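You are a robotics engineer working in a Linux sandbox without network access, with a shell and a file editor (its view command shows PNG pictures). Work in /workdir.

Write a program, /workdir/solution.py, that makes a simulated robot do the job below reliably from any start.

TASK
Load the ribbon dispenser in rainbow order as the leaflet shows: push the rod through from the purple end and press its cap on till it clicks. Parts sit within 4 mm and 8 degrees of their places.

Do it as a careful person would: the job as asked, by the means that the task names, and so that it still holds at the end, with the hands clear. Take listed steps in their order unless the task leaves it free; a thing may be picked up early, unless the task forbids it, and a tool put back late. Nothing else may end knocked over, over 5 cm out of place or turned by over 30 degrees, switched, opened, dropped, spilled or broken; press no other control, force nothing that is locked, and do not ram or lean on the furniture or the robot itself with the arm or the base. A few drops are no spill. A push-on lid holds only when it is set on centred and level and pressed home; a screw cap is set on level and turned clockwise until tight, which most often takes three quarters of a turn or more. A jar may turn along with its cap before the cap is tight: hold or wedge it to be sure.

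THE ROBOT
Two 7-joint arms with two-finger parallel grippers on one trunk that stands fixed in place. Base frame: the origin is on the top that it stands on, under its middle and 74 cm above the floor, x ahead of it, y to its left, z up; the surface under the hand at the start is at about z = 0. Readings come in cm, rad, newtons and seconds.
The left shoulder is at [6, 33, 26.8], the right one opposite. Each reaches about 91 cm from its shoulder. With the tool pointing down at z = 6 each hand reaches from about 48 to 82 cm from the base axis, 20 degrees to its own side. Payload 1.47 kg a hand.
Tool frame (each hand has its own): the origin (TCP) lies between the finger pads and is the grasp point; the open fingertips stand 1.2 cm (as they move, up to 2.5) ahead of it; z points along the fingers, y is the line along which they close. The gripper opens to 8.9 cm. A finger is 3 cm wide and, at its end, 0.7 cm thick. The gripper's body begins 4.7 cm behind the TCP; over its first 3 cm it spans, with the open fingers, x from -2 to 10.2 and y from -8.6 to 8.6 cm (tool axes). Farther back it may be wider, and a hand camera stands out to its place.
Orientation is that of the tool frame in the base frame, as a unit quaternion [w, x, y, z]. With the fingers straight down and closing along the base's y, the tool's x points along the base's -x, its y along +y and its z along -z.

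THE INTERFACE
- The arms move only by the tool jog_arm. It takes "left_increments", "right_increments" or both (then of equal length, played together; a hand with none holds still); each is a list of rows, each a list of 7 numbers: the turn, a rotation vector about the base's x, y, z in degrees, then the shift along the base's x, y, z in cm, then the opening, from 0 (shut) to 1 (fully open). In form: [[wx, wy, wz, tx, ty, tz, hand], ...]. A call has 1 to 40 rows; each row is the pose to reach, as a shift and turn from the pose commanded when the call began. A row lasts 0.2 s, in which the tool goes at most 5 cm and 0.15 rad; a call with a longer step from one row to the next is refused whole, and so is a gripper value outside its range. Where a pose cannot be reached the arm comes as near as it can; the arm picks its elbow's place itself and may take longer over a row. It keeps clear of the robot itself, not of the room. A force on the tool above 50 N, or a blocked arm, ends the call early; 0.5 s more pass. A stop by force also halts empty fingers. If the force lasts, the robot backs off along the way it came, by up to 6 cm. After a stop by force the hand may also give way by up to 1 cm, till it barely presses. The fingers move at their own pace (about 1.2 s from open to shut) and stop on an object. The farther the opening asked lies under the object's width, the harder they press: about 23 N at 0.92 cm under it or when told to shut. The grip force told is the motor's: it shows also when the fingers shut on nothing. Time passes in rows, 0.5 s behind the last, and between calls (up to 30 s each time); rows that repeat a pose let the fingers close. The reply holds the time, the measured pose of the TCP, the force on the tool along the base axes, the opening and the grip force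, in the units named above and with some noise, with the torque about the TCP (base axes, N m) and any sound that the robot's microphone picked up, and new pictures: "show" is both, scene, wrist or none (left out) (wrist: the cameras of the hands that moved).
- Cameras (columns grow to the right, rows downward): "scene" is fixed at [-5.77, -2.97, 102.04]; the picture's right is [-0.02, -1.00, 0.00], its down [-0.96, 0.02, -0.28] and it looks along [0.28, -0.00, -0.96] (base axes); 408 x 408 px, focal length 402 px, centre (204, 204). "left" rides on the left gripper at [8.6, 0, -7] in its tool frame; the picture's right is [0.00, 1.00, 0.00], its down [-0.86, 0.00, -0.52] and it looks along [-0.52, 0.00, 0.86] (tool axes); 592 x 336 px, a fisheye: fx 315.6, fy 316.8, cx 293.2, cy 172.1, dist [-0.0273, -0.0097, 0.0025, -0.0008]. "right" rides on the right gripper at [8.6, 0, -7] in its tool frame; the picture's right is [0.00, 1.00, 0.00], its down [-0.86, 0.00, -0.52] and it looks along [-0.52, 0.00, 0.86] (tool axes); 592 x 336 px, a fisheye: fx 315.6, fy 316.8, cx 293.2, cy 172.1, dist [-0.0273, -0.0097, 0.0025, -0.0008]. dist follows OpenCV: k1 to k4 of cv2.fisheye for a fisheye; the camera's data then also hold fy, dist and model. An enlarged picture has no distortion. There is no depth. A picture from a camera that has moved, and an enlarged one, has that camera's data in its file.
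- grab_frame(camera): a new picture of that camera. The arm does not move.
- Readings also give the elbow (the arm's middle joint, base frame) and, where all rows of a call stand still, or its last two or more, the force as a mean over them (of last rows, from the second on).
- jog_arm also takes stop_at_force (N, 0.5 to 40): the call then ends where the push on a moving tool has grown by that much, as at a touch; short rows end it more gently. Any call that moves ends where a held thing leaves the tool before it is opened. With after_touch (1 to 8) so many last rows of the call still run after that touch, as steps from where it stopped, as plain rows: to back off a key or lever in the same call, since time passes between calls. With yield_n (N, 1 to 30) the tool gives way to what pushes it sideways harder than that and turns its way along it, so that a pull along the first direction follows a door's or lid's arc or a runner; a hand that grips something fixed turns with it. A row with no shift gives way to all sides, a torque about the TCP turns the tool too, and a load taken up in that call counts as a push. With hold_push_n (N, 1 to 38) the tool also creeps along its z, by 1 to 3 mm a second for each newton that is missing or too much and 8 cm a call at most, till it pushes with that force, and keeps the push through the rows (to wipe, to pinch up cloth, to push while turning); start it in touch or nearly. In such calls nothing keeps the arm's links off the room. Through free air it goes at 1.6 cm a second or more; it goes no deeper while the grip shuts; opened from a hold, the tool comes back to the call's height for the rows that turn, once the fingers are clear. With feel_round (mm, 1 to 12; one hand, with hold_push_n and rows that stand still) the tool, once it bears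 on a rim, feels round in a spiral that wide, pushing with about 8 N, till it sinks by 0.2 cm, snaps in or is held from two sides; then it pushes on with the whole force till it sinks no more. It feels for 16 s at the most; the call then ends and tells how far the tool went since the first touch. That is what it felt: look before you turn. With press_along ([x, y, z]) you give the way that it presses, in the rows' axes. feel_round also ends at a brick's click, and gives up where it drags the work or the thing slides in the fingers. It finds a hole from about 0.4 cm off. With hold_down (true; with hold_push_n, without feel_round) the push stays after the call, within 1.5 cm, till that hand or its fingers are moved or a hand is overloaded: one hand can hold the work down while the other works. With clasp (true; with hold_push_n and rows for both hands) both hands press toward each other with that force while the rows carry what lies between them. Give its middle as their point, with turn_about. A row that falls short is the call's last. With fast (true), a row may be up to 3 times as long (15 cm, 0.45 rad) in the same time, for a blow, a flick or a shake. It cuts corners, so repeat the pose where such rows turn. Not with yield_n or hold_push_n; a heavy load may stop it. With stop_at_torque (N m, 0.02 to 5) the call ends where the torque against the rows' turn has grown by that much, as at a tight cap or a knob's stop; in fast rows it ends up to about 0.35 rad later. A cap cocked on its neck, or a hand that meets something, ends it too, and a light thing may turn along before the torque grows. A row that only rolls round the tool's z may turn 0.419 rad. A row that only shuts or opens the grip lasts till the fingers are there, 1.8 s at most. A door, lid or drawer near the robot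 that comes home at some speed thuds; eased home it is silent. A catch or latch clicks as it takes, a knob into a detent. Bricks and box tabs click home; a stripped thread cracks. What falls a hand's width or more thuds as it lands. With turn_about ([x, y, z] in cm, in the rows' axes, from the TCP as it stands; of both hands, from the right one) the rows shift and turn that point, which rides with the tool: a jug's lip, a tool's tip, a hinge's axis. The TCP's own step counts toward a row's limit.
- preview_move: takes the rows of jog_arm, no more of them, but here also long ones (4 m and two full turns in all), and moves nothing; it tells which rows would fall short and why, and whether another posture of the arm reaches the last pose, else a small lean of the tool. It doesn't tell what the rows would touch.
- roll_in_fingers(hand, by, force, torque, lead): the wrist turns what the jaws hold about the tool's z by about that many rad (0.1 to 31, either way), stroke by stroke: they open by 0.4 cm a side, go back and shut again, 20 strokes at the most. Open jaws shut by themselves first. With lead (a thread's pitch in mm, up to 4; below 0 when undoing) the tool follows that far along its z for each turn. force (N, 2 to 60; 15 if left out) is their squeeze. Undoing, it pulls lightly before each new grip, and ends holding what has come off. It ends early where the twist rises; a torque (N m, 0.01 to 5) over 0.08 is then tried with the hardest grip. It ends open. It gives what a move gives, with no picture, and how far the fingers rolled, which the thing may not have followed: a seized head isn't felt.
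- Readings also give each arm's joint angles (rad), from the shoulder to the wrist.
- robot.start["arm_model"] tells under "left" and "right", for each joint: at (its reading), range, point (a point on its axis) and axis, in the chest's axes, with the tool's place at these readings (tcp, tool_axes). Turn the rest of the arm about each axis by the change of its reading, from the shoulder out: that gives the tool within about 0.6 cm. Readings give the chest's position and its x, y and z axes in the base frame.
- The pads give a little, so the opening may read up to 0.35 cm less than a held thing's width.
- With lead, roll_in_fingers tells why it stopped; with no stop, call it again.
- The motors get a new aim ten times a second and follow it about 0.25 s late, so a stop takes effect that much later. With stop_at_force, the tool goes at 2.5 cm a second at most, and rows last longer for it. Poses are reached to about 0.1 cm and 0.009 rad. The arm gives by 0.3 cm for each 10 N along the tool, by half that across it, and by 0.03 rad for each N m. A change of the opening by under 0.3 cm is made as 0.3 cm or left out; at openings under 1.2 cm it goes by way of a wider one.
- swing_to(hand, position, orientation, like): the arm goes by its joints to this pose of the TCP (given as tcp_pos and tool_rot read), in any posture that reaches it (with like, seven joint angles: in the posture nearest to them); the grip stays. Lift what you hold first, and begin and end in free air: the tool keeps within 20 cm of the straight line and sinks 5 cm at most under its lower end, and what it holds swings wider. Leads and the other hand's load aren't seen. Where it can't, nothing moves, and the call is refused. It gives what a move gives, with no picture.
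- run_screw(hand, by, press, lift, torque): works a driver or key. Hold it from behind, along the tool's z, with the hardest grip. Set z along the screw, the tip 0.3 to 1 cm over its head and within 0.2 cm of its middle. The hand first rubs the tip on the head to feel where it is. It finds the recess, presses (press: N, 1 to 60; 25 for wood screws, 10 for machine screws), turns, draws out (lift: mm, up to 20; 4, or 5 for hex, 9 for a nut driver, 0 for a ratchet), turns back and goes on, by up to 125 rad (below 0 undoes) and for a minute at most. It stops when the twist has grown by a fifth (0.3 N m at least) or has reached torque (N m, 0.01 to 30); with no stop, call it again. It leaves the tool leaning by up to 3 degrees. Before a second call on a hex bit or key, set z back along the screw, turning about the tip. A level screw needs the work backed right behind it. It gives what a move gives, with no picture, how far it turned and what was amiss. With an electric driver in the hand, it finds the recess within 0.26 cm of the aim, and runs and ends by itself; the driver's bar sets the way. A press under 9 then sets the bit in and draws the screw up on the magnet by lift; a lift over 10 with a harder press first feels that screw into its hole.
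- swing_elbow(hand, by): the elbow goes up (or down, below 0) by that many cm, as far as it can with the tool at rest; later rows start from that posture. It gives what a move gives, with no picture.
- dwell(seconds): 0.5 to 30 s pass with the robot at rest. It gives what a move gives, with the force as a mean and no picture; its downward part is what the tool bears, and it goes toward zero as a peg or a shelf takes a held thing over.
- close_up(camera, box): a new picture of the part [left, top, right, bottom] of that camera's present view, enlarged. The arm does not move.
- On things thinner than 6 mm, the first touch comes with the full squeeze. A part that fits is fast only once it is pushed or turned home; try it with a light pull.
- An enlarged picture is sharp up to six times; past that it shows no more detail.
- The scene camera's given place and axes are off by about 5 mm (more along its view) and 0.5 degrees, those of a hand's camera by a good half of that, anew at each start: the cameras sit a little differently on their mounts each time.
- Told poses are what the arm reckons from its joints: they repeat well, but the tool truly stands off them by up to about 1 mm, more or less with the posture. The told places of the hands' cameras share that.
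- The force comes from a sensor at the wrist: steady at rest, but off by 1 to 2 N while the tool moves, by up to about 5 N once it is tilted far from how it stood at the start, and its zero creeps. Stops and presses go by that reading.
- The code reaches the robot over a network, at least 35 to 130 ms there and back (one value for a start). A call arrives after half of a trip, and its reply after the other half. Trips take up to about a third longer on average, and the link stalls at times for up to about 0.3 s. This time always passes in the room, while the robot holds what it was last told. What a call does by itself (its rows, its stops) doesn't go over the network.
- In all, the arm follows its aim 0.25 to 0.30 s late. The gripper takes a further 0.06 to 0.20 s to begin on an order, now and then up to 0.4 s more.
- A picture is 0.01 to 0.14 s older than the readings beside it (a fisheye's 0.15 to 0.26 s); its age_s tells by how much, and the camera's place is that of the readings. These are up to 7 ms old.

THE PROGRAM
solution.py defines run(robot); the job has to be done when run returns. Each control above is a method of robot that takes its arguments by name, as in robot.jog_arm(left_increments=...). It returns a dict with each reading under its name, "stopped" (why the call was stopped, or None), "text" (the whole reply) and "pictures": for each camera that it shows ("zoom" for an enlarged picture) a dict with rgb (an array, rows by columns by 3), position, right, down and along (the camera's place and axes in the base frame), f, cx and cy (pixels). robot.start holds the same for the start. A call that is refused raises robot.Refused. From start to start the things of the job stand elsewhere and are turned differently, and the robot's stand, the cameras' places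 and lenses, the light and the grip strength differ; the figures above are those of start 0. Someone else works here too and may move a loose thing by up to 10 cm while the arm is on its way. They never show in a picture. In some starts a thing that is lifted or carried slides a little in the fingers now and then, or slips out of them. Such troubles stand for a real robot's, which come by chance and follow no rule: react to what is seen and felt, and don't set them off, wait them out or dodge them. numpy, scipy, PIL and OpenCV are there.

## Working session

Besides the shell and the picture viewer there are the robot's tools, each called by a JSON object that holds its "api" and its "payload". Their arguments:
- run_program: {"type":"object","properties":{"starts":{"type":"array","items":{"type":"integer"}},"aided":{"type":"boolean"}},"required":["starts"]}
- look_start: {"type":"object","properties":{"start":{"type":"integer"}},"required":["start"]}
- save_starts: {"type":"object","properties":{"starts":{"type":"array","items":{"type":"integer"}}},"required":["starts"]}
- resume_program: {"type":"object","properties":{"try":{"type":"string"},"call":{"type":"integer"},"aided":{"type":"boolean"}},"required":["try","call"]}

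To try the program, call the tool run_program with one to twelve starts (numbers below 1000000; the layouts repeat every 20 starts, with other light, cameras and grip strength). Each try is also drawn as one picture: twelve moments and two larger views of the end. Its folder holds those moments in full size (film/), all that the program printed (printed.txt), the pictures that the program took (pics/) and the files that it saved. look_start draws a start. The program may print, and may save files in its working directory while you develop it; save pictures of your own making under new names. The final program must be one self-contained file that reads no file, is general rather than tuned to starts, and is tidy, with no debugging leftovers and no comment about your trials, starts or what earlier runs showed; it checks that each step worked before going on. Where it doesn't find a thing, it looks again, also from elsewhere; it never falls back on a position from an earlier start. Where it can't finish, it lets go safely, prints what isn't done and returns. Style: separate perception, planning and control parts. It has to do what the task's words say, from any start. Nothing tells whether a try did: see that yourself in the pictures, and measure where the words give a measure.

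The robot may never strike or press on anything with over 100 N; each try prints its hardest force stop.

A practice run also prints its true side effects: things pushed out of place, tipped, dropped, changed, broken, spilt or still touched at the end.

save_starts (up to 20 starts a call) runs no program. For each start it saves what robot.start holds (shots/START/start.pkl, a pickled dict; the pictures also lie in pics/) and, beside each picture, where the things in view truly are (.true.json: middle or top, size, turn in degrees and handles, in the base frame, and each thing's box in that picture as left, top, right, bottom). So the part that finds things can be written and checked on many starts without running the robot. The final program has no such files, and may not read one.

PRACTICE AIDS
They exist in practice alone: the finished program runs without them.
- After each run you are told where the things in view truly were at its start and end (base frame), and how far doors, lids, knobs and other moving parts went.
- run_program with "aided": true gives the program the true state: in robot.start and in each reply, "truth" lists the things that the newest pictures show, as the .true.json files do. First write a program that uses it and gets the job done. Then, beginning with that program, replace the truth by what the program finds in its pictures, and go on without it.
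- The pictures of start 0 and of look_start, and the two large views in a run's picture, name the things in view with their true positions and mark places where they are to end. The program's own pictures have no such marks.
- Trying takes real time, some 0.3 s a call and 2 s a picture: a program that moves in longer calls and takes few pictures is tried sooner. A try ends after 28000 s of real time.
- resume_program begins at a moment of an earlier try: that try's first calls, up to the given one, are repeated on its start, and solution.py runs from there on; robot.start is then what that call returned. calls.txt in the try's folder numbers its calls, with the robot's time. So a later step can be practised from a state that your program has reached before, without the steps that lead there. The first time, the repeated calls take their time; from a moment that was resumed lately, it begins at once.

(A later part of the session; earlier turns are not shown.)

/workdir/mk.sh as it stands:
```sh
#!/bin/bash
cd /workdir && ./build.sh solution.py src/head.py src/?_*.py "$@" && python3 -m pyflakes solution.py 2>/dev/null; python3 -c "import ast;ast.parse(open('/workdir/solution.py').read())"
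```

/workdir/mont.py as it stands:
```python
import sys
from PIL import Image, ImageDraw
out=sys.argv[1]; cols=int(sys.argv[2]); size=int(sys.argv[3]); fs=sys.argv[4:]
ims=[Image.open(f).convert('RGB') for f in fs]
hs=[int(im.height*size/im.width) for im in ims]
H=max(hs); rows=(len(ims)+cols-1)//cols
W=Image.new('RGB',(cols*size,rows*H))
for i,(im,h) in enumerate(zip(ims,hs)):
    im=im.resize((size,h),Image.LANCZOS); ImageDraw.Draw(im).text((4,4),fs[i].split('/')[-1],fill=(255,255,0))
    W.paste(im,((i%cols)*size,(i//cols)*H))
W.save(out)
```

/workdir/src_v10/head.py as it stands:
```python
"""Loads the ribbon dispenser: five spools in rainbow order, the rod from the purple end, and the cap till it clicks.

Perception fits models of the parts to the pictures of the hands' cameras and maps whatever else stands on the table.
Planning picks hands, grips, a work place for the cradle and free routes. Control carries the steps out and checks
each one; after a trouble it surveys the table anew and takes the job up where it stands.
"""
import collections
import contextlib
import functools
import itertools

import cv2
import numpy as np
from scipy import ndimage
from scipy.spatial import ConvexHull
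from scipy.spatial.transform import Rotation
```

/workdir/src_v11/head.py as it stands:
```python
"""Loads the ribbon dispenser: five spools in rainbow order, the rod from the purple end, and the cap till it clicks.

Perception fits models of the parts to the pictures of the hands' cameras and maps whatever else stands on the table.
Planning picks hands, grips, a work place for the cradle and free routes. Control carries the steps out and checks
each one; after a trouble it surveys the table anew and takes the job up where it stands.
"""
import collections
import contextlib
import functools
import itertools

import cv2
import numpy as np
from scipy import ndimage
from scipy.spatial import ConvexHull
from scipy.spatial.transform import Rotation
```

```bash
cd /workdir && cat > q22.py <<'E'
import numpy as np
# start: cradle x y yaw, red, orange, yellow, green, blue, rod, cap (x y)
T="""300 42.3 5.4 105 43.6 0.4 42.9 2.9 42.3 5.3 41.6 7.9 41.0 10.3 42.1 6.1 44.5 -2.9
301 33.2 -20.1 135 36.8 -23.8 35.1 -22.0 33.2 -20.2 31.4 -18.3 29.6 -16.5 32.7 -19.6 39.2 -26.2
302 34.3 16.9 -93 34.6 22.0 34.4 19.5 34.3 16.9 34.1 14.4 33.9 11.8 34.2 16.2 34.8 25.5
303 37.9 -20.6 74 36.5 -25.6 37.2 -23.2 37.9 -20.6 38.6 -18.2 39.3 -15.7 38.1 -19.9 35.6 -28.8
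304 28.4 -25.5 128 31.6 -29.5 30.1 -27.6 28.4 -25.5 26.8 -23.4 25.2 -21.4 27.9 -24.9 33.7 -32.2
305 33.9 -8.6 90 33.8 -13.7 33.8 -11.2 33.9 -8.6 33.9 -6.0 33.9 -3.5 33.8 -7.8 33.8 -17.1
306 29.3 -4.6 91 29.3 -9.8 29.3 -7.2 29.3 -4.6 29.3 -2.0 29.2 0.6 29.3 -3.9 29.3 -13.2
307 30.2 -22.3 90 30.1 -27.5 30.2 -25.0 30.2 -22.4 30.2 -19.8 30.2 -17.2 30.2 -21.6 30.1 -30.9
308 33.3 7.4 -89 33.2 12.6 33.3 10.1 33.3 7.4 33.3 4.9 33.3 2.3 33.3 6.7 33.2 16.0
309 29.8 -12.6 75 28.4 -17.6 29.1 -15.2 29.8 -12.6 30.4 -10.1 31.1 -7.7 30.0 -11.9 27.5 -20.8
310 34.2 20.3 -135 37.9 24.0 36.0 22.1 34.2 20.3 32.4 18.5 30.6 16.7 33.7 19.8 40.3 26.3
311 31.8 -18.3 90 31.8 -23.5 31.8 -21.0 31.8 -18.3 31.8 -15.8 31.8 -13.2 31.8 -17.6 31.8 -26.9
312 38.0 22.4 -75 36.6 27.4 37.3 25.0 37.9 22.5 38.6 20.0 39.3 17.5 38.1 21.7 35.7 30.7
313 32.2 -21.5 134 35.8 -25.1 34.1 -23.3 32.2 -21.5 30.4 -19.6 28.6 -17.8 31.7 -20.9 38.2 -27.6
314 30.2 -26.4 90 30.1 -31.5 30.2 -29.0 30.2 -26.4 30.2 -23.9 30.2 -21.2 30.2 -25.7 30.1 -35.0
315 32.2 -21.2 134 35.8 -24.8 34.1 -23.1 32.2 -21.2 30.5 -19.4 28.6 -17.5 31.7 -20.6 38.2 -27.3
316 42.0 -26.5 105 43.4 -31.5 42.7 -29.1 42.0 -26.6 41.4 -24.1 40.7 -21.6 41.8 -25.9 44.3 -34.8
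317 32.0 -6.4 90 32.0 -11.6 32.0 -9.1 32.0 -6.5 32.0 -3.8 32.0 -1.3 32.0 -5.7 32.0 -15.0
318 30.0 22.4 -90 29.9 27.6 29.9 25.1 30.0 22.3 30.0 19.9 30.0 17.3 30.0 21.7 29.9 31.0
319 34.0 22.2 90 34.0 17.0 34.0 19.5 34.0 22.2 34.0 24.8 34.0 27.3 34.0 22.8 34.0 13.5"""
want=np.array([-5.2,-2.6,0,2.6,5.2,8.55-(17.15-1.3)/2,-8.55])
for l in T.split('\n'):
    v=np.array(l.split(),float); a=np.radians(v[3]); P=v[4:].reshape(-1,2)-v[1:3]
    L=P@np.array([[np.cos(a),-np.sin(a)],[np.sin(a),np.cos(a)]]); e=np.hypot(np.hypot(L[:,0]-want,L[:,1]),[0]*5+[.1,.1])
    print(int(v[0]),(e*10).round(1),'max mm %.1f'%(e.max()*10))
E
python3 q22.py
for s in 045_start301 045_start306 046_start313 046_start318 046_start319 046_start315 046_start316 045_start305 046_start311; do echo "== $s: $(ls runs/$s/pics | grep -E '_(left|right).png' | tr '\n' ' ' | sed 's/.png//g')"; done
```

```text
300 [0.5 0.7 1.  0.3 1.3 1.4 1.1] max mm 1.4
301 [0.8 0.9 1.  0.5 1.1 1.3 1.2] max mm 1.3
302 [1.  0.4 0.  1.2 1.6 1.4 1.3] max mm 1.6
303 [0.3 1.  0.  1.  1.  1.4 1.2] max mm 1.4
304 [1.  1.1 0.  0.5 0.  1.9 1.1] max mm 1.9
305 [1.4 1.  0.  0.  1.  2.2 1.5] max mm 2.2
306 [0.9 0.5 0.  0.5 0.1 1.3 1.9] max mm 1.9
307 [1.  1.  1.  1.  1.  1.2 1.5] max mm 1.5
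308 [0.1 1.1 0.  1.1 1.3 1.3 1.2] max mm 1.3
309 [0.6 0.9 0.  0.7 1.3 1.4 1.5] max mm 1.5
310 [0.3 0.5 0.  0.5 1.1 1.3 1.2] max mm 1.3
311 [0.  1.  0.  1.  1.  1.2 1.1] max mm 1.2
312 [0.6 0.9 1.4 1.3 1.3 1.5 1.4] max mm 1.5
313 [1.4 1.2 0.  0.3 0.4 1.9 1.3] max mm 1.9
314 [1.4 0.  0.  1.  0.  1.2 1.5] max mm 1.5
315 [1.4 1.  0.  1.3 0.4 1.9 1.3] max mm 1.9
316 [0.6 0.9 1.  1.3 1.3 1.1 1.4] max mm 1.4
317 [0.  1.  1.  0.  1.  1.2 1.1] max mm 1.2
318 [1.  1.4 1.  1.  1.  1.2 1.5] max mm 1.5
319 [0.  1.  0.  0.  1.  1.  1.8] max mm 1.8
== 045_start301: 000_left 000_right 011_left 013_left 016_left 020_left 027_right 029_right 033_right 036_right 240_left 243_left 247_left 253_right 256_right 259_right 
== 045_start306: 000_left 000_right 011_left 013_left 016_left 020_left 027_right 029_right 033_right 036_right 063_left 067_left 070_left 077_right 081_right 084_right 
== 046_start313: 000_left 000_right 011_left 013_left 016_left 020_left 027_right 029_right 033_right 036_right 061_left 064_left 068_left 075_right 079_right 082_right 107_left 111_left 114_left 121_right 124_right 127_right 
== 046_start318: 000_left 000_right 011_left 013_left 016_left 018_left 022_left 029_right 031_right 035_right 039_right 066_left 070_left 073_left 080_right 084_right 087_right 
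== 046_start319: 000_left 000_right 010_left 013_left 016_left 020_left 027_right 029_right 033_right 037_right 168_left 172_left 175_left 182_right 185_right 188_right 345_left 348_left 351_left 357_right 361_right 364_right 432_left 436_left 439_left 445_right 448_right 451_right 
== 046_start315: 000_left 000_right 010_left 013_left 016_left 020_left 027_right 029_right 033_right 036_right 287_left 290_left 293_left 300_right 303_right 306_right 
== 046_start316: 000_left 000_right 011_left 013_left 016_left 020_left 027_right 029_right 033_right 036_right 133_left 136_left 139_left 146_right 149_right 153_right 400_left 403_left 406_left 413_right 416_right 419_right 435_left 438_left 441_left 447_right 451_right 454_right 
== 045_start305: 000_left 000_right 011_left 013_left 016_left 020_left 027_right 029_right 033_right 036_right 052_left 055_left 059_left 066_right 070_right 073_right 
== 046_start311: 000_left 000_right 011_left 013_left 016_left 020_left 027_right 029_right 033_right 036_right 056_left 059_left 063_left 070_right 074_right 077_right 
```

```bash
cd /workdir && p(){ s=$1; n=$2; k=$3; ls runs/$s/pics/*_zoom.png | awk -F'/' -v n=$n '{split($NF,a,"_"); if (a[1]+0<n) print}' | tail -$k; }; fs="$(p 045_start301 240 3) runs/045_start301/pics/256_right.png $(p 045_start306 63 3) runs/045_start306/pics/081_right.png $(p 046_start313 61 3) runs/046_start313/pics/079_right.png $(p 046_start313 107 3) runs/046_start313/pics/124_right.png $(p 046_start318 66 3) runs/046_start318/pics/070_left.png"; python3 mont.py v/m.png 4 380 $fs; fs2="$(p 046_start319 345 5) runs/046_start319/pics/348_left.png runs/046_start319/pics/345_left.png runs/046_start319/pics/432_left.png $(p 046_start315 287 3) runs/046_start315/pics/303_right.png $(p 046_start316 400 2) $(p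 046_start316 435 2)"; python3 mont.py v/m2.png 4 380 $fs2
```

```text
(no output)
```

View /workdir/v/m.png

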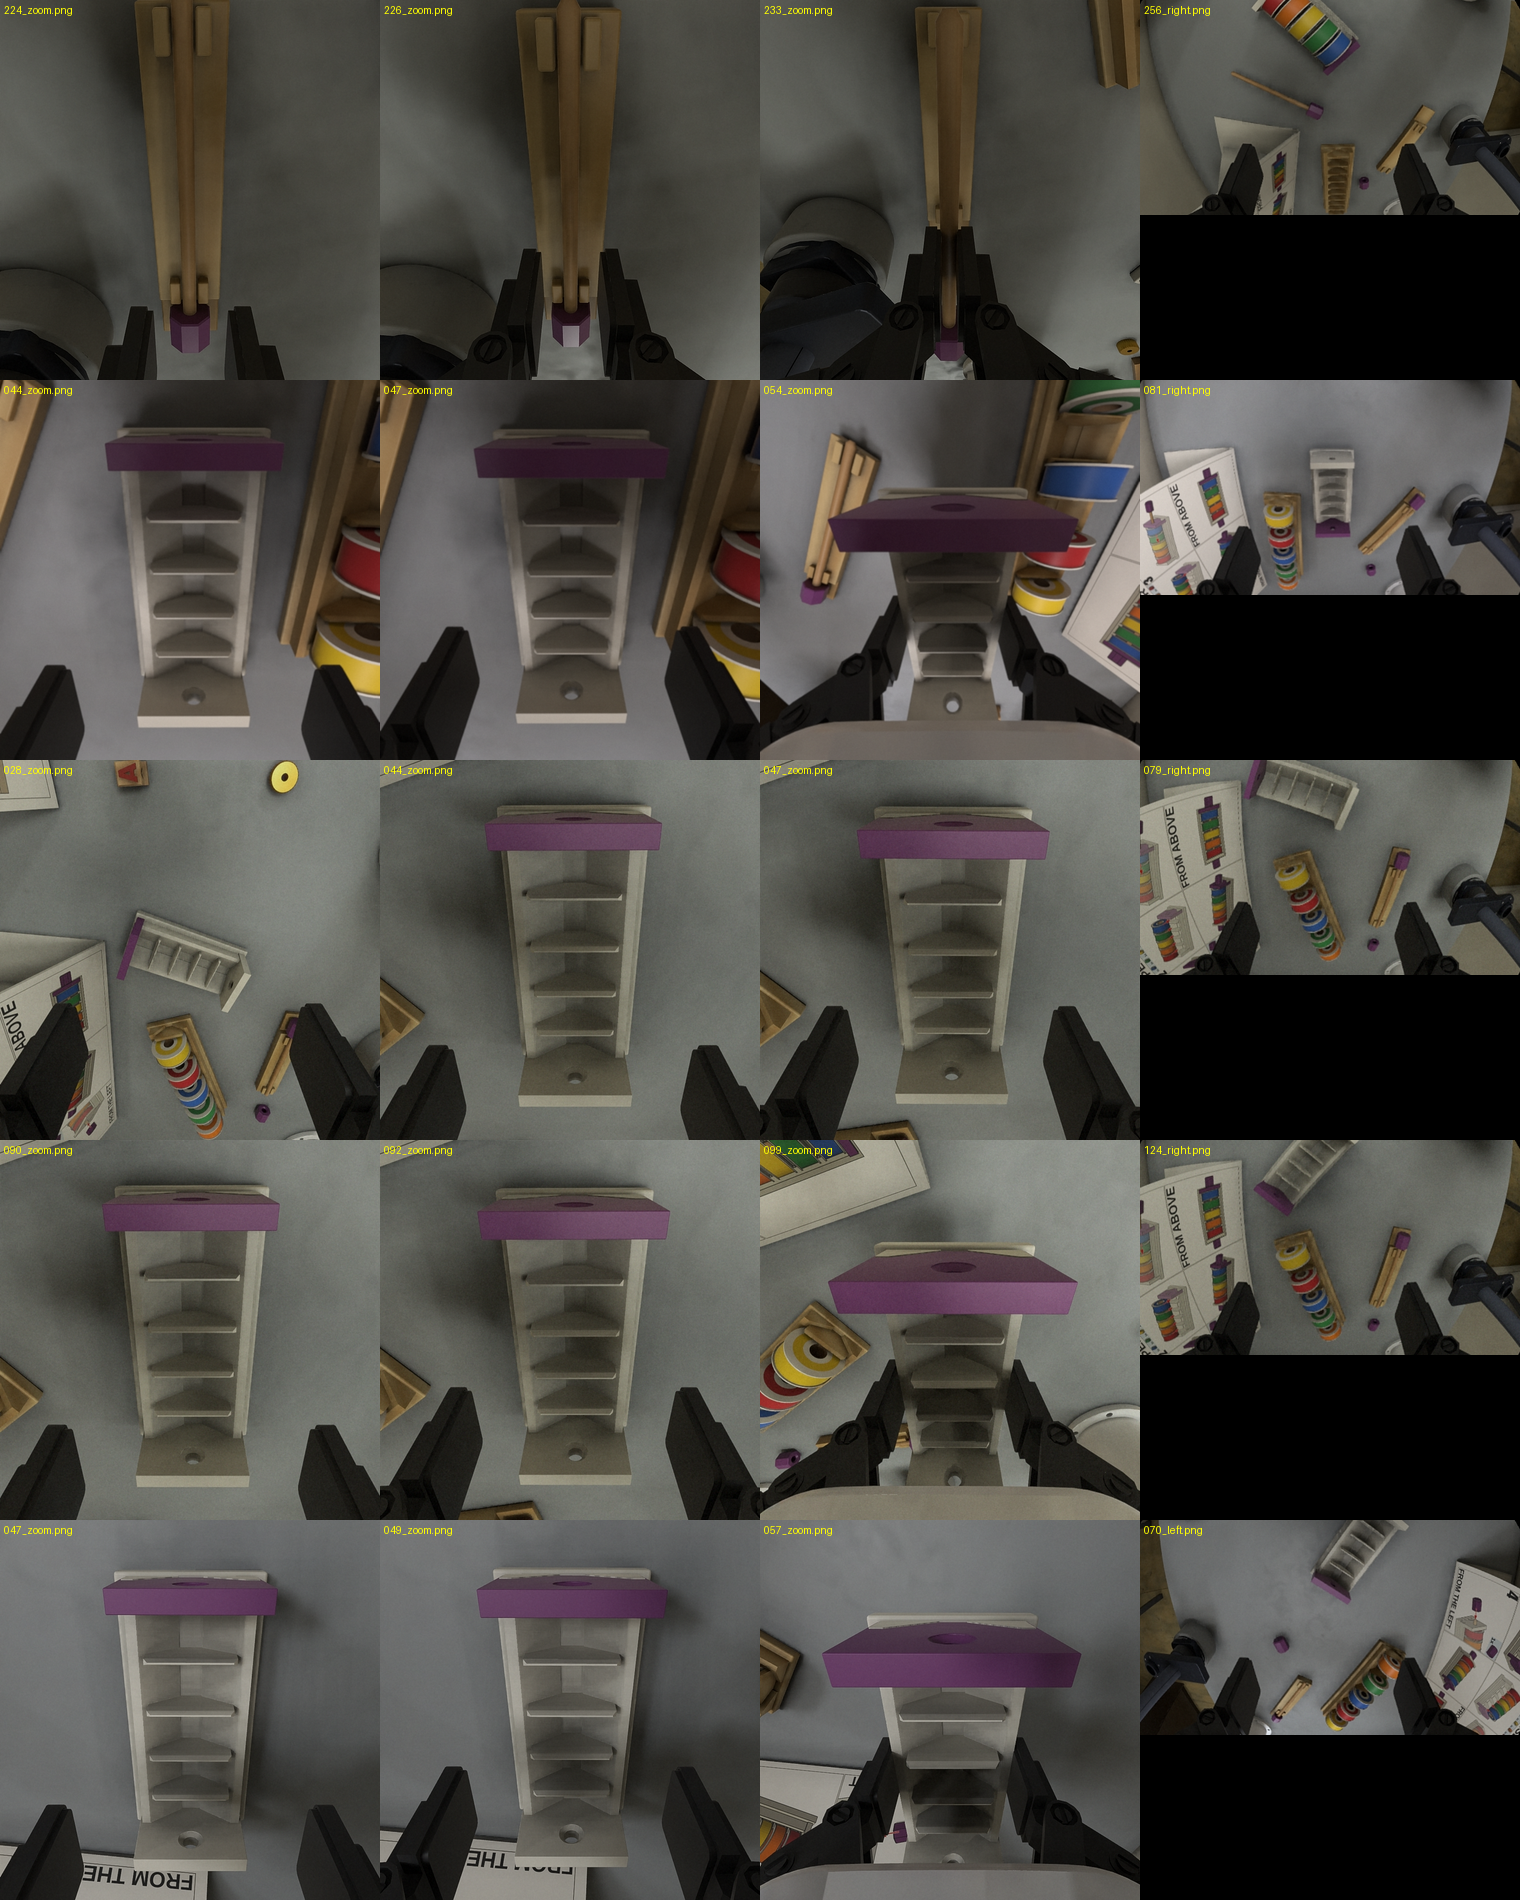

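View /workdir/v/m2.png

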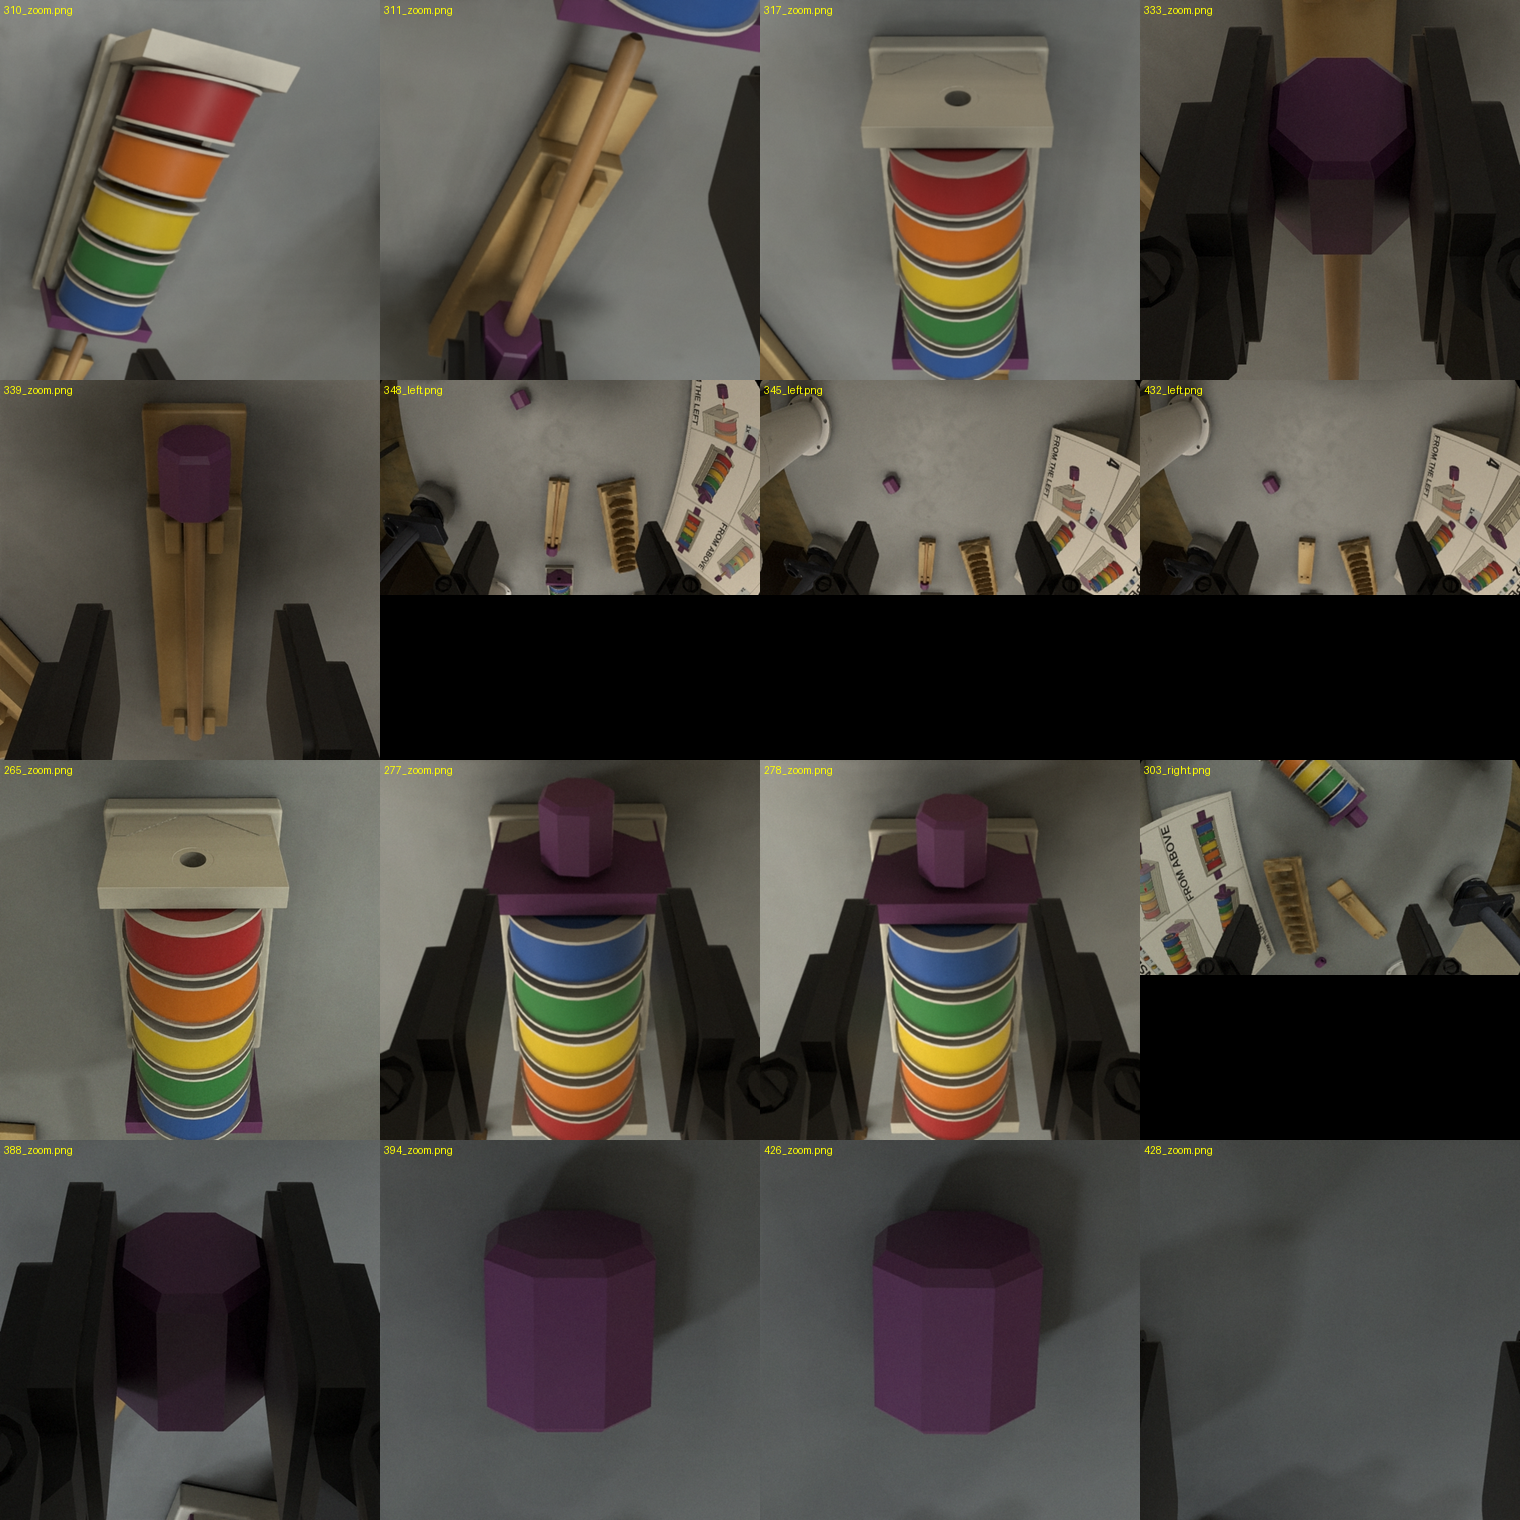

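```bash
cd /workdir && cp -r src src_v12 && cp solution.py verified_v12.txt && md5sum solution.py && cat t_drop.py && cat t_debug.py && cat pr.sh
```

```text
4e61ce28e268b28e053839f0ca0fb93f  solution.py
ROUNDS=60
_D={'todo':None}
def _fetch(self,name,arms,goal,_f=Job.fetch):
    arm=_f(self,name,arms,goal)
    if _D['todo'] is None:
        _D['rng']=rng=np.random.default_rng(int(self.rig.robot.start['pictures']['left']['rgb'].sum())%100000)
        _D['todo']=[str(x) for x in rng.choice(RAINBOW,2,replace=False)]+['cap','rod','cap']
        print('DROPS',_D['todo'])
    if name in _D['todo']:
        _D['todo'].remove(name); rng=_D['rng']; share=rng.uniform(0.1,1)
        to=hovering(arm.tool_for(goal)); mid=arm.aim.p+(to.p-arm.aim.p)*share
        tool=pointing_down(mid,arm.aim.yaw+wrap(to.yaw-arm.aim.yaw)*share)
        try: self.travel(arm,tool); arm.jog(Pose(arm.aim.p,turn(rng.normal(0,0.1,3))@arm.aim.R))
        except NoWay: arm.setbacks.clear()
        print('DROP',name,arm.pose*arm.load.pose)
        arm.fingers(arm.load.width+0.6); arm.fingers(0)
        raise Trouble('dropped')
    return arm
Job.fetch=_fetch
import time, os, pickle
STAY=True
np.set_printoptions(precision=2,suppress=True,linewidth=200)
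_T={'truth':[], 'n':0, 'calls':0, 'zoom':0}
def _true(name):
    key={'cradle':'dispenser cradle','rod':'wooden rod','cap':'purple end cap'}.get(name,name+' ribbon spool')
    for t in _T['truth'] or []:
        if t['name']==key: return t
def _cmp(name,shape,pose):
    t=_true(name)
    if not t: return ''
    mid={'cradle':[0,0,2.9],'rod':[7.95,0,0]}.get(name,[0,0,0]); d=(pose(mid)-t['centre'])@pose.upright.R
    a=np.degrees(pose.yaw)-t['yaw']-(90 if name in RAINBOW else 180 if name=='cap' else 0)
    return ' err %s %.1f'%(d,(a+90)%180-90 if name in RAINBOW else (a+180)%360-180)
class _Spy:
    def __init__(s,robot):
        s._r=robot
        if 'left' not in robot.start.get('pictures',{}) or 'right' not in robot.start['pictures']:
            s.start=dict(robot.start); s.start['pictures']={h:robot.grab_frame(camera=h)['pictures'][h] for h in ('left','right')}; _T['calls']+=2
    def __getattr__(s,k):
        v=getattr(s._r,k)
        if not callable(v) or k=='Refused': return v
        def call(**a):
            r=v(**a); _T['calls']+=1; _T['zoom']+=k=='close_up'
            if k=='grab_frame': _T['pic']=r['pictures'][a['camera']]
            if r.get('truth'): _T['truth']=r['truth']
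            extra={x:r[x] for x in r if 'sound' in x.lower() or 'hear' in x.lower()}
            if k in('jog_arm','swing_to'):
                h='left' if ('left_increments' in a or a.get('hand')=='left') else 'right'
                if 'left_increments' in a and 'right_increments' in a: print('   #%d both'%_T['calls'],*['%s f%s'%(np.array(r[x+'_tcp_pos']),np.array(r[x+'_force'])) for x in ('left','right')],extra or '',r['stopped'] or '')
                elif r['stopped'] or extra or 'stop_at_force' in a or 'hold_push_n' in a:
                    print('   #%d t%.0f %s %s p%s f%s gap %.2f %s %s'%(_T['calls'],r['time'],k,h,np.array(r[h+'_tcp_pos']),np.array(r[h+'_force']),r[h+'_finger_gap'],(r['stopped'] or '')[:80],extra or ''))
            return r
        return call
def _overlay(view,shape,pose,others,name):
    im=np.ascontiguousarray(np.clip(view.rgb*min(3,170/np.percentile(view.rgb,90)),0,255).astype(np.uint8))
    e=Edges(view,shape,pose,others,2,False)
    for p,w in zip(view.project(pose(e.points)),e.weight): cv2.circle(im,tuple(np.round(p).astype(int).tolist()),1,(0,255,255) if w>0.3 else (255,0,0),-1)
    cv2.imwrite('fit%03d_%s.jpg'%(_T['n'],name),im[...,::-1]); _T['n']+=1
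_fit=fit
def _measure(self,name,shape,guesses,views,freedom,slack,others,_m=Handler.measure):
    global fit
    def spy(*a):
        pose=a[1]; p,s=_fit(*a); print('  fit%03d #%d %s %s moved %s sup %s%s%s'%(_T['n'],_T['calls'],name,p,pose.inverse(p.p),s,_cmp(name,shape,p),' end %d %.2f'%end_contrast(views[0],p) if name=='cap' else ''))
        pickle.dump(dict(name=name,seated=self.world.seated,pose=(pose.p,pose.R),fit=(p.p,p.R),freedom=freedom,slack=slack,truth=_T['truth'],
            loose={n:(q.p,q.R) for n,q in self.world.poses.items()},loads=[(x.load.name,(x.pose*x.load.pose).p,(x.pose*x.load.pose).R) for x in self.rig.arms if x.load],
            views=[dict(call=v.call,zoom=v.zoom,error=v.mount.error,balance=v.mount.balance,hands=v.hs) for v in views]),open('fit%03d.pkl'%_T['n'],'wb'))
        for v in views: _overlay(v,shape,p,others,name)
        return p,s
    fit=spy
    try: return _m(self,name,shape,guesses,views,freedom,slack,others)
    finally: fit=_fit
Handler.measure=_measure
def _close_up(self,points,_c=Camera.close_up):
    v=_c(self,points); v.call=_T['calls']; v.zoom=_T['zoom']-1; v.hs=[(round(a.gap,1),a.pose.p,a.pose.R) for a in self.arm.rig.arms]; return v
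Camera.close_up=_close_up
def _trace(cls,n,after=None):
    f=getattr(cls,n)
    def g(self,*a,**k):
        print('#%d cpu%.0f %s %s'%(_T['calls'],time.process_time(),n,' '.join(x if isinstance(x,str) else x.hand if isinstance(x,Arm) else '%s c%.1f -> %s'%(x.arm.hand,x.grip.cost,x.goal) if isinstance(x,Transfer) else '' for x in a)))
        r=f(self,*a,**k)
        if after: after(self)
        return r
    setattr(cls,n,g)
def _show(self):
    print('  seated',self.world.seated,'cal',[a.camera.calibrated for a in self.rig.arms])
    for n,p in self.world.poses.items(): print('  ',n,p)
def _survey(self,views,_s=World.survey):
    print('#%d cpu%.0f survey %d'%(_T['calls'],time.process_time(),len(views))); _s(self,views)
    print('  seated',self.seated,'missing',self.missing)
    for n,p in self.poses.items(): print('  ',n,p)
    pickle.dump(dict(poses={n:(q.p,q.R) for n,q in self.poses.items()},seated=self.seated,clutter=self.clutter.astype(np.float32),ceiling=self.ceiling.astype(np.float32),
        views=[dict(pic=v.pic,error=v.mount.error,balance=v.mount.balance,hands=v.hs) for v in views]),open('survey%03d.pkl'%_T['calls'],'wb'))
World.survey=_survey
def _picture(self,_c=Camera.picture):
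    v=_c(self); v.pic=_T['pic']; v.hs=[(round(a.gap,1),a.pose.p,a.pose.R) for a in self.arm.rig.arms]; return v
Camera.picture=_picture
for _n in ('approach','lay_down','let_go'): _trace(Handler,_n)
def _likeness(name,shape,pose,views,*a,_l=likeness):
    r=_l(name,shape,pose,views,*a)
    if _T.get('order'): print('  like',name,r)
    return r
likeness=_likeness
def _order(views,cradle,_o=in_rainbow_order):
    _T['order']=True
    try: return _o(views,cradle)
    finally: _T['order']=False
in_rainbow_order=_order
def _open(tool,_o=more_in_the_open):
    print('#%d OPEN'%_T['calls'],tool); return _o(tool)
more_in_the_open=_open
for _n in ('place_cradle','load_spool','insert_rod','press_cap','put_back','draw_out'):
    if hasattr(Job,_n): _trace(Job,_n)
class _Stop(BaseException): pass
def _work(self,_w=Job.work):
    try: _w(self)
    except Trouble as e:
        _T.setdefault('tr',[]).append(str(e))
        if len(_T['tr'])>2 and len(set(_T['tr'][-3:]))==1 and 'dropped' not in str(e): print('Trouble',e); raise _Stop('same trouble')
        raise
Job.work=_work
def _sv(self,_w=Handler.survey):
    try: _w(self)
    except Trouble as e:
        _T['nf']=_T.get('nf',0)+1
        if _T['nf']>1: print('Trouble',e); raise _Stop('not found')
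        raise
Handler.survey=_sv
_run=run
def run(robot):
    import builtins
    RESUMED=STAY and robot.start['time']>1
    log=open('log.txt','w'); real=builtins.print
    def both(*a,**k):
        real(*a,file=log,flush=True)
        if not str(a[0]).startswith((' ','#')): real('#%d'%_T['calls'],*a)
    globals()['print']=both
    if RESUMED:
        Job.place_cradle=lambda self: None
    try: _run(_Spy(robot))
    except _Stop as e: real('STOP',e)
#!/bin/bash
# usage: pr.sh run_start [grep -v pattern]
grep -v "^   [a-z]* \[" /workdir/runs/$1*/log.txt | sed -e 's/stopped in row \([0-9]*\) ([a-z]* hand): the force on the tool changed.*/STOP\1/' -e 's/heading/h/; s/slope/s/; s/jog_arm //' | cut -c1-180
```

```bash
cd /workdir && ./mk.sh t_debug.py t_drop.py; wc -l solution.py
```

```text
2023 solution.py
```

{"api": "run_program", "payload": {"starts": [244,248,261,266,273,277], "aided": true}}

```text
start 244: the program ran to its end; ended at 735 s after 374 calls; force stops 0; side effects: none; picture: runs/047_start244/film.png
truly, at the start (base frame, cm): dispenser cradle middle [34.3, 17.6, 2.9], turned -98.0 degrees; red ribbon spool middle [36.7, -10.7, 4.2], turned -3.0 degrees; orange ribbon spool middle [37.5, 4.9, 4.2], turned -3.0 degrees; yellow ribbon spool middle [36.5, -15.9, 4.2], turned -3.0 degrees; green ribbon spool middle [37.2, -0.3, 4.2], turned -3.0 degrees; blue ribbon spool middle [37.0, -5.5, 4.2], turned -3.0 degrees; wooden rod middle [23.8, -0.3, 2.0], turned 90.0 degrees; purple end cap middle [24.6, 21.3, 1.2], turned 91.0 degrees; spool rest middle [37.0, -5.5, 1.8], turned -93.0 degrees; rod rest middle [23.8, -0.6, 1.1], turned -90.0 degrees; leaflet middle [61.9, 8.1, 13.3], turned -90.0 degrees; letter a block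 middle [43.5, -38.8, 1.4], turned -87.0 degrees; thumb nut middle [29.0, -38.5, 0.6], turned 0.0 degrees
truly, at the end (base frame, cm): dispenser cradle middle [42.0, 21.9, 2.9], turned -75.0 degrees; red ribbon spool middle [40.7, 26.9, 4.2], turned -1.0 degrees; orange ribbon spool middle [41.4, 24.5, 4.2], turned 15.0 degrees; yellow ribbon spool middle [36.2, -10.1, 4.7], turned 36.0 degrees; green ribbon spool middle [42.7, 19.4, 4.2], turned -52.0 degrees; blue ribbon spool middle [43.3, 17.0, 4.2], turned 119.0 degrees; wooden rod middle [23.8, -0.3, 2.0], turned 90.0 degrees; purple end cap middle [24.6, 21.3, 1.2], turned 91.0 degrees; letter a block middle [43.5, -38.8, 1.4], turned -87.0 degrees; letter o block middle [43.9, -44.0, 1.4], turned -94.0 degrees; letter k block middle [43.5, -49.2, 1.4], turned -90.0 degrees; leaflet middle [60.9, -57.0, 13.3], turned -90.0 degrees; thumb nut middle [29.0, -38.5, 0.6], turned 0.0 degrees; stamp mount middle [33.5, -57.0, 2.0], turned -90.0 degrees; leaflet middle [61.9, 8.1, 13.3], turned -90.0 degrees; metal frame middle [23.7, -57.0, 1.4], turned -90.0 degrees
#64 DROPS ['yellow', 'orange', 'cap', 'rod', 'cap']
#123 DROP orange [37.95 8.63 11.45] heading 52.0 slope -12.2
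#125 Trouble: dropped.
#262 DROP yellow [37.44 -7.61 10.97] heading -96.6 slope -0.3
#264 Trouble: dropped.
#320 Trouble: not found: yellow.
#374 Trouble not found: yellow
STOP not found

start 248: the program ran to its end; ended at 1101 s after 587 calls; force stops 0; side effects: none; picture: runs/047_start248/film.png
truly, at the start (base frame, cm): dispenser cradle middle [33.3, 7.2, 2.9], turned -90.0 degrees; red ribbon spool middle [45.0, -5.9, 4.2], turned 2.0 degrees; orange ribbon spool middle [44.4, 9.7, 4.2], turned 2.0 degrees; yellow ribbon spool middle [45.2, -11.1, 4.2], turned 2.0 degrees; green ribbon spool middle [44.6, 4.5, 4.2], turned 2.0 degrees; blue ribbon spool middle [44.8, -0.7, 4.2], turned 2.0 degrees; wooden rod middle [32.6, -13.2, 2.0], turned 86.0 degrees; purple end cap middle [30.2, 24.2, 1.2], turned 101.0 degrees; leaflet middle [60.8, 3.4, 13.3], turned -89.0 degrees; spool rest middle [44.8, -0.7, 1.8], turned -88.0 degrees; rod rest middle [32.5, -13.6, 1.1], turned -94.0 degrees; letter a block middle [43.5, -38.8, 1.4], turned -87.0 degrees; thumb nut middle [29.0, -38.5, 0.6], turned 0.0 degrees
truly, at the end (base frame, cm): dispenser cradle middle [22.1, -3.8, 2.9], turned -90.0 degrees; red ribbon spool middle [22.1, 1.3, 4.2], turned 0.0 degrees; orange ribbon spool middle [22.1, -1.2, 4.2], turned 0.0 degrees; yellow ribbon spool middle [22.1, -3.8, 4.2], turned 0.0 degrees; green ribbon spool middle [22.1, -6.4, 4.2], turned 180.0 degrees; blue ribbon spool middle [22.0, -9.0, 4.2], turned 0.0 degrees; wooden rod middle [22.1, -4.6, 4.1], turned 180.0 degrees; purple end cap middle [22.2, 4.7, 4.1], turned -1.0 degrees; letter a block middle [43.5, -38.8, 1.4], turned -87.0 degrees; letter o block middle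 [43.9, -44.0, 1.4], turned -94.0 degrees; letter k block middle [43.5, -49.2, 1.4], turned -90.0 degrees; leaflet middle [60.9, -57.0, 13.3], turned -90.0 degrees; thumb nut middle [29.0, -38.5, 0.6], turned 0.0 degrees; stamp mount middle [33.5, -57.0, 2.0], turned -90.0 degrees; metal frame middle [23.7, -57.0, 1.4], turned -90.0 degrees; rod rest middle [32.5, -13.6, 1.1], turned -93.0 degrees
#66 DROPS ['orange', 'blue', 'cap', 'rod', 'cap']
#95 DROP blue [41.34 -0.70 11.29] heading 116.3 slope -2.5
#97 Trouble: dropped.
#184 DROP orange [40.41 6.49 13.27] heading 92.4 slope -0.2
#186 Trouble: dropped.
#327 DROP rod [26.58 -20.40 11.12] heading 81.6 slope 16.8
#329 Trouble: dropped.
#418 DROP cap [25.34 17.24 10.76] heading -83.6 slope -1.3
#420 Trouble: dropped.
#465 DROP cap [24.16 16.07 10.74] heading -71.2 slope 8.0
#467 Trouble: dropped.
#493 Trouble: no hand can take the cap.
#587 The dispenser is loaded.

start 261: the program ran to its end; ended at 403 s after 198 calls; force stops 0; side effects: none; picture: runs/047_start261/film.png
truly, at the start (base frame, cm): dispenser cradle middle [34.5, -12.4, 2.9], turned -1.0 degrees; red ribbon spool middle [27.8, 12.2, 4.2], turned 1.0 degrees; orange ribbon spool middle [27.6, 27.8, 4.2], turned 1.0 degrees; yellow ribbon spool middle [27.8, 7.0, 4.2], turned 1.0 degrees; green ribbon spool middle [27.7, 22.6, 4.2], turned 1.0 degrees; blue ribbon spool middle [27.7, 17.4, 4.2], turned 1.0 degrees; wooden rod middle [13.3, 4.7, 2.0], turned 66.0 degrees; purple end cap middle [20.9, 17.4, 1.2], turned 97.0 degrees; leaflet middle [48.4, 20.4, 13.3], turned -99.0 degrees; spool rest middle [27.7, 17.4, 1.8], turned -89.0 degrees; letter a block middle [38.5, -33.8, 1.4], turned -87.0 degrees; letter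 o block middle [38.9, -39.0, 1.4], turned -94.0 degrees; thumb nut middle [24.0, -33.5, 0.6], turned 0.0 degrees; letter k block middle [38.5, -44.2, 1.4], turned -90.0 degrees; rod rest middle [13.2, 4.4, 1.1], turned -114.0 degrees
truly, at the end (base frame, cm): dispenser cradle middle [32.0, -19.9, 2.9], turned 135.0 degrees; red ribbon spool middle [35.6, -23.6, 4.2], turned -14.0 degrees; orange ribbon spool middle [33.6, 14.6, 2.9], turned -152.0 degrees; yellow ribbon spool middle [27.9, 7.0, 4.2], turned 1.0 degrees; green ribbon spool middle [27.7, 22.6, 4.2], turned -178.0 degrees; blue ribbon spool middle [28.4, -16.3, 4.2], turned -140.0 degrees; wooden rod middle [13.3, 4.7, 2.0], turned 66.0 degrees; purple end cap middle [20.9, 17.4, 1.2], turned 97.0 degrees; leaflet middle [48.4, 20.4, 13.3], turned -99.0 degrees; leaflet middle [55.9, -52.0, 13.3], turned -90.0 degrees; letter o block middle [38.9, -39.0, 1.4], turned -94.0 degrees; letter a block middle [38.5, -33.8, 1.4], turned -87.0 degrees; letter k block middle [38.5, -44.2, 1.4], turned -90.0 degrees; stamp mount middle [28.5, -52.0, 2.0], turned -90.0 degrees; thumb nut middle [24.0, -33.5, 0.6], turned 0.0 degrees; spool rest middle [27.7, 17.4, 1.8], turned -89.0 degrees
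#66 DROPS ['green', 'orange', 'cap', 'rod', 'cap']
#121 DROP orange [28.59 22.19 11.32] heading 104.2 slope -7.3
#123 Trouble: dropped.
#124 Trouble: the left hand was stopped (left hand): the held thing left the tool; the commanded pose is now the measured one.
#150 Trouble: no hand can take the orange.
#174 Trouble: no hand can take the orange.
#198 Trouble no hand can take the orange
STOP same trouble

start 266: the program ran to its end; ended at 1400 s after 678 calls; force stops 0; side effects: none; picture: runs/047_start266/film.png
truly, at the start (base frame, cm): dispenser cradle middle [29.6, 2.1, 2.9], turned 88.0 degrees; red ribbon spool middle [39.2, 4.2, 4.2], turned -4.0 degrees; orange ribbon spool middle [40.2, 19.7, 4.2], turned -4.0 degrees; yellow ribbon spool middle [38.8, -1.0, 4.2], turned -4.0 degrees; green ribbon spool middle [39.9, 14.5, 4.2], turned -4.0 degrees; blue ribbon spool middle [39.5, 9.3, 4.2], turned -4.0 degrees; wooden rod middle [17.0, 4.7, 2.0], turned 57.0 degrees; purple end cap middle [19.0, 20.1, 1.2], turned 102.0 degrees; leaflet middle [57.3, 7.9, 13.3], turned -93.0 degrees; spool rest middle [39.5, 9.3, 1.8], turned -94.0 degrees; rod rest middle [16.8, 4.4, 1.1], turned -123.0 degrees; letter a block middle [38.5, -38.8, 1.4], turned -87.0 degrees
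truly, at the end (base frame, cm): dispenser cradle middle [25.9, -9.8, 2.9], turned 90.0 degrees; red ribbon spool middle [25.9, -15.0, 4.2], turned 0.0 degrees; orange ribbon spool middle [25.9, -12.5, 4.2], turned 0.0 degrees; yellow ribbon spool middle [25.9, -9.9, 4.2], turned 0.0 degrees; green ribbon spool middle [25.9, -7.3, 4.2], turned 0.0 degrees; blue ribbon spool middle [25.9, -4.7, 4.2], turned 0.0 degrees; wooden rod middle [25.9, -9.2, 4.1], turned 0.0 degrees; purple end cap middle [20.8, -44.1, 1.2], turned 56.0 degrees; letter a block middle [38.5, -38.8, 1.4], turned -87.0 degrees; letter o block middle [38.9, -44.0, 1.4], turned -94.0 degrees; leaflet middle [55.9, -57.0, 13.3], turned -90.0 degrees; letter k block middle [38.5, -49.2, 1.4], turned -90.0 degrees; thumb nut middle [24.0, -38.5, 0.6], turned 0.0 degrees; leaflet middle [57.3, 7.9, 13.3], turned -93.0 degrees; stamp mount middle [28.5, -57.0, 2.0], turned -90.0 degrees; spool rest middle [39.5, 9.3, 1.8], turned -94.0 degrees
#64 DROPS ['yellow', 'blue', 'cap', 'rod', 'cap']
#93 DROP blue [30.04 -14.02 11.31] heading 92.3 slope -0.3
#95 Trouble: dropped.
#240 DROP yellow [33.70 -12.50 10.96] heading 88.0 slope 5.7
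#242 Trouble: dropped.
#353 DROP rod [26.86 1.92 10.78] heading -110.1 slope 1.0
#355 Trouble: dropped.
#485 DROP cap [28.44 -18.73 10.69] heading 85.2 slope -0.9
#487 Trouble: dropped.
#548 DROP cap [29.78 -29.76 10.80] heading 81.0 slope 3.8
#550 Trouble: dropped.
#576 Trouble: no hand can bring the cap to its place.
#627 Trouble: no hand can take the cap.
#654 Trouble: no hand can take the cap.
#678 Trouble no hand can take the cap
STOP same trouble

start 273: the program ran to its end; ended at 1591 s after 778 calls; force stops 0; side effects: none; picture: runs/047_start273/film.png
truly, at the start (base frame, cm): dispenser cradle middle [33.8, -18.8, 2.9], turned -22.0 degrees; red ribbon spool middle [34.4, 0.2, 4.2], turned 17.0 degrees; orange ribbon spool middle [29.8, 15.2, 4.2], turned 17.0 degrees; yellow ribbon spool middle [35.9, -4.7, 4.2], turned 17.0 degrees; green ribbon spool middle [31.4, 10.2, 4.2], turned 17.0 degrees; blue ribbon spool middle [32.9, 5.2, 4.2], turned 17.0 degrees; wooden rod middle [18.0, 1.4, 2.0], turned 82.0 degrees; purple end cap middle [18.7, 18.0, 1.2], turned 80.0 degrees; leaflet middle [55.9, -0.7, 13.3], turned -96.0 degrees; letter a block middle [38.5, -38.8, 1.4], turned -87.0 degrees; spool rest middle [32.9, 5.2, 1.8], turned -73.0 degrees; letter o block middle [38.9, -44.0, 1.4], turned -94.0 degrees; thumb nut middle [24.0, -38.5, 0.6], turned 0.0 degrees; letter k block middle [38.5, -49.2, 1.4], turned -90.0 degrees; rod rest middle [17.9, 1.1, 1.1], turned -98.0 degrees; leaflet middle [55.9, -57.0, 13.3], turned -90.0 degrees
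truly, at the end (base frame, cm): dispenser cradle middle [32.2, -21.1, 2.9], turned 135.0 degrees; red ribbon spool middle [35.9, -24.8, 4.2], turned 45.0 degrees; orange ribbon spool middle [34.1, -22.9, 4.2], turned -135.0 degrees; yellow ribbon spool middle [32.2, -21.1, 4.2], turned 45.0 degrees; green ribbon spool middle [30.4, -19.3, 4.2], turned -135.0 degrees; blue ribbon spool middle [28.6, -17.5, 4.2], turned 45.0 degrees; wooden rod middle [31.7, -20.5, 4.1], turned -135.0 degrees; purple end cap middle [55.9, -34.9, 1.2], turned 84.0 degrees; letter a block middle [38.5, -38.8, 1.4], turned -87.0 degrees; letter o block middle [38.9, -44.0, 1.4], turned -94.0 degrees; leaflet middle [55.9, -57.0, 13.3], turned -90.0 degrees; letter k block middle [38.5, -49.2, 1.4], turned -90.0 degrees; thumb nut middle [24.0, -38.5, 0.6], turned 0.0 degrees; stamp mount middle [28.5, -57.0, 2.0], turned -90.0 degrees; leaflet middle [55.9, -0.7, 13.3], turned -96.0 degrees; spool rest middle [32.9, 5.2, 1.8], turned -73.0 degrees
#38 Trouble: the cradle is not as expected.
#76 Trouble: the right hand was stopped in row 5 (right hand): the held thing left the tool; the commanded pose is now the measured one.
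#137 DROPS ['orange', 'green', 'cap', 'rod', 'cap']
#190 DROP orange [30.65 10.29 13.25] heading 107.1 slope 0.3
#192 Trouble: dropped.
#280 DROP green [31.34 5.45 11.28] heading 103.1 slope -12.7
#282 Trouble: dropped.
#325 Trouble: the green has slid in the fingers.
#427 Trouble: the rod has slid in the fingers.
#476 DROP rod [14.82 -3.54 10.77] heading -13.7 slope -2.1
#478 Trouble: dropped.
#569 Trouble: the rod has slid in the fingers.
#666 DROP cap [38.90 -26.02 10.88] heading 149.1 slope 5.2
#668 Trouble: dropped.
#724 Trouble: not found: cap.
#778 Trouble not found: cap
STOP not found

start 277: the program ran to its end; ended at 1322 s after 666 calls; force stops 0; side effects: none; picture: runs/047_start277/film.png
truly, at the start (base frame, cm): dispenser cradle middle [27.6, 11.2, 2.9], turned -175.0 degrees; red ribbon spool middle [44.0, 2.0, 4.2], turned 8.0 degrees; orange ribbon spool middle [41.8, 17.4, 4.2], turned 8.0 degrees; yellow ribbon spool middle [44.8, -3.2, 4.2], turned 8.0 degrees; green ribbon spool middle [42.5, 12.3, 4.2], turned 8.0 degrees; blue ribbon spool middle [43.3, 7.1, 4.2], turned 8.0 degrees; wooden rod middle [19.2, -6.4, 2.0], turned 70.0 degrees; purple end cap middle [15.0, 14.0, 1.2], turned 127.0 degrees; spool rest middle [43.3, 7.1, 1.8], turned -82.0 degrees; leaflet middle [61.6, 2.7, 13.3], turned -86.0 degrees; rod rest middle [19.1, -6.8, 1.1], turned -110.0 degrees
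truly, at the end (base frame, cm): dispenser cradle middle [31.9, -6.6, 2.9], turned 90.0 degrees; red ribbon spool middle [31.9, -11.8, 4.2], turned 0.0 degrees; orange ribbon spool middle [31.9, -9.3, 4.2], turned 0.0 degrees; yellow ribbon spool middle [31.9, -6.6, 4.2], turned 180.0 degrees; green ribbon spool middle [31.9, -4.0, 4.2], turned -2.0 degrees; blue ribbon spool middle [31.9, -1.5, 4.2], turned -159.0 degrees; wooden rod middle [31.9, -5.8, 4.1], turned -180.0 degrees; purple end cap middle [31.8, -15.1, 4.1], turned 0.0 degrees; letter a block middle [43.5, -38.8, 1.4], turned -87.0 degrees; letter o block middle [43.9, -44.0, 1.4], turned -94.0 degrees; letter k block middle [43.5, -49.2, 1.4], turned -90.0 degrees; leaflet middle [60.9, -57.0, 13.3], turned -90.0 degrees; thumb nut middle [29.0, -38.5, 0.6], turned 0.0 degrees; stamp mount middle [33.5, -57.0, 2.0], turned -90.0 degrees; spool rest middle [43.3, 7.1, 1.8], turned -82.0 degrees; metal frame middle [23.7, -57.0, 1.4], turned -90.0 degrees
#64 DROPS ['yellow', 'orange', 'cap', 'rod', 'cap']
#119 DROP orange [37.26 5.62 11.11] heading 95.1 slope 11.4
#121 Trouble: dropped.
#262 DROP yellow [40.11 -4.27 10.97] heading 93.5 slope 0.1
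#264 Trouble: dropped.
#373 DROP rod [24.21 1.28 10.69] heading 0.4 slope 1.6
#375 Trouble: dropped.
#416 Trouble: the rod is not as expected.
#527 DROP cap [18.95 10.77 12.70] heading -53.3 slope 0.4
#529 Trouble: dropped.
#570 DROP cap [32.39 5.63 10.84] heading 28.8 slope -3.6
#572 Trouble: dropped.
#666 The dispenser is loaded.
```

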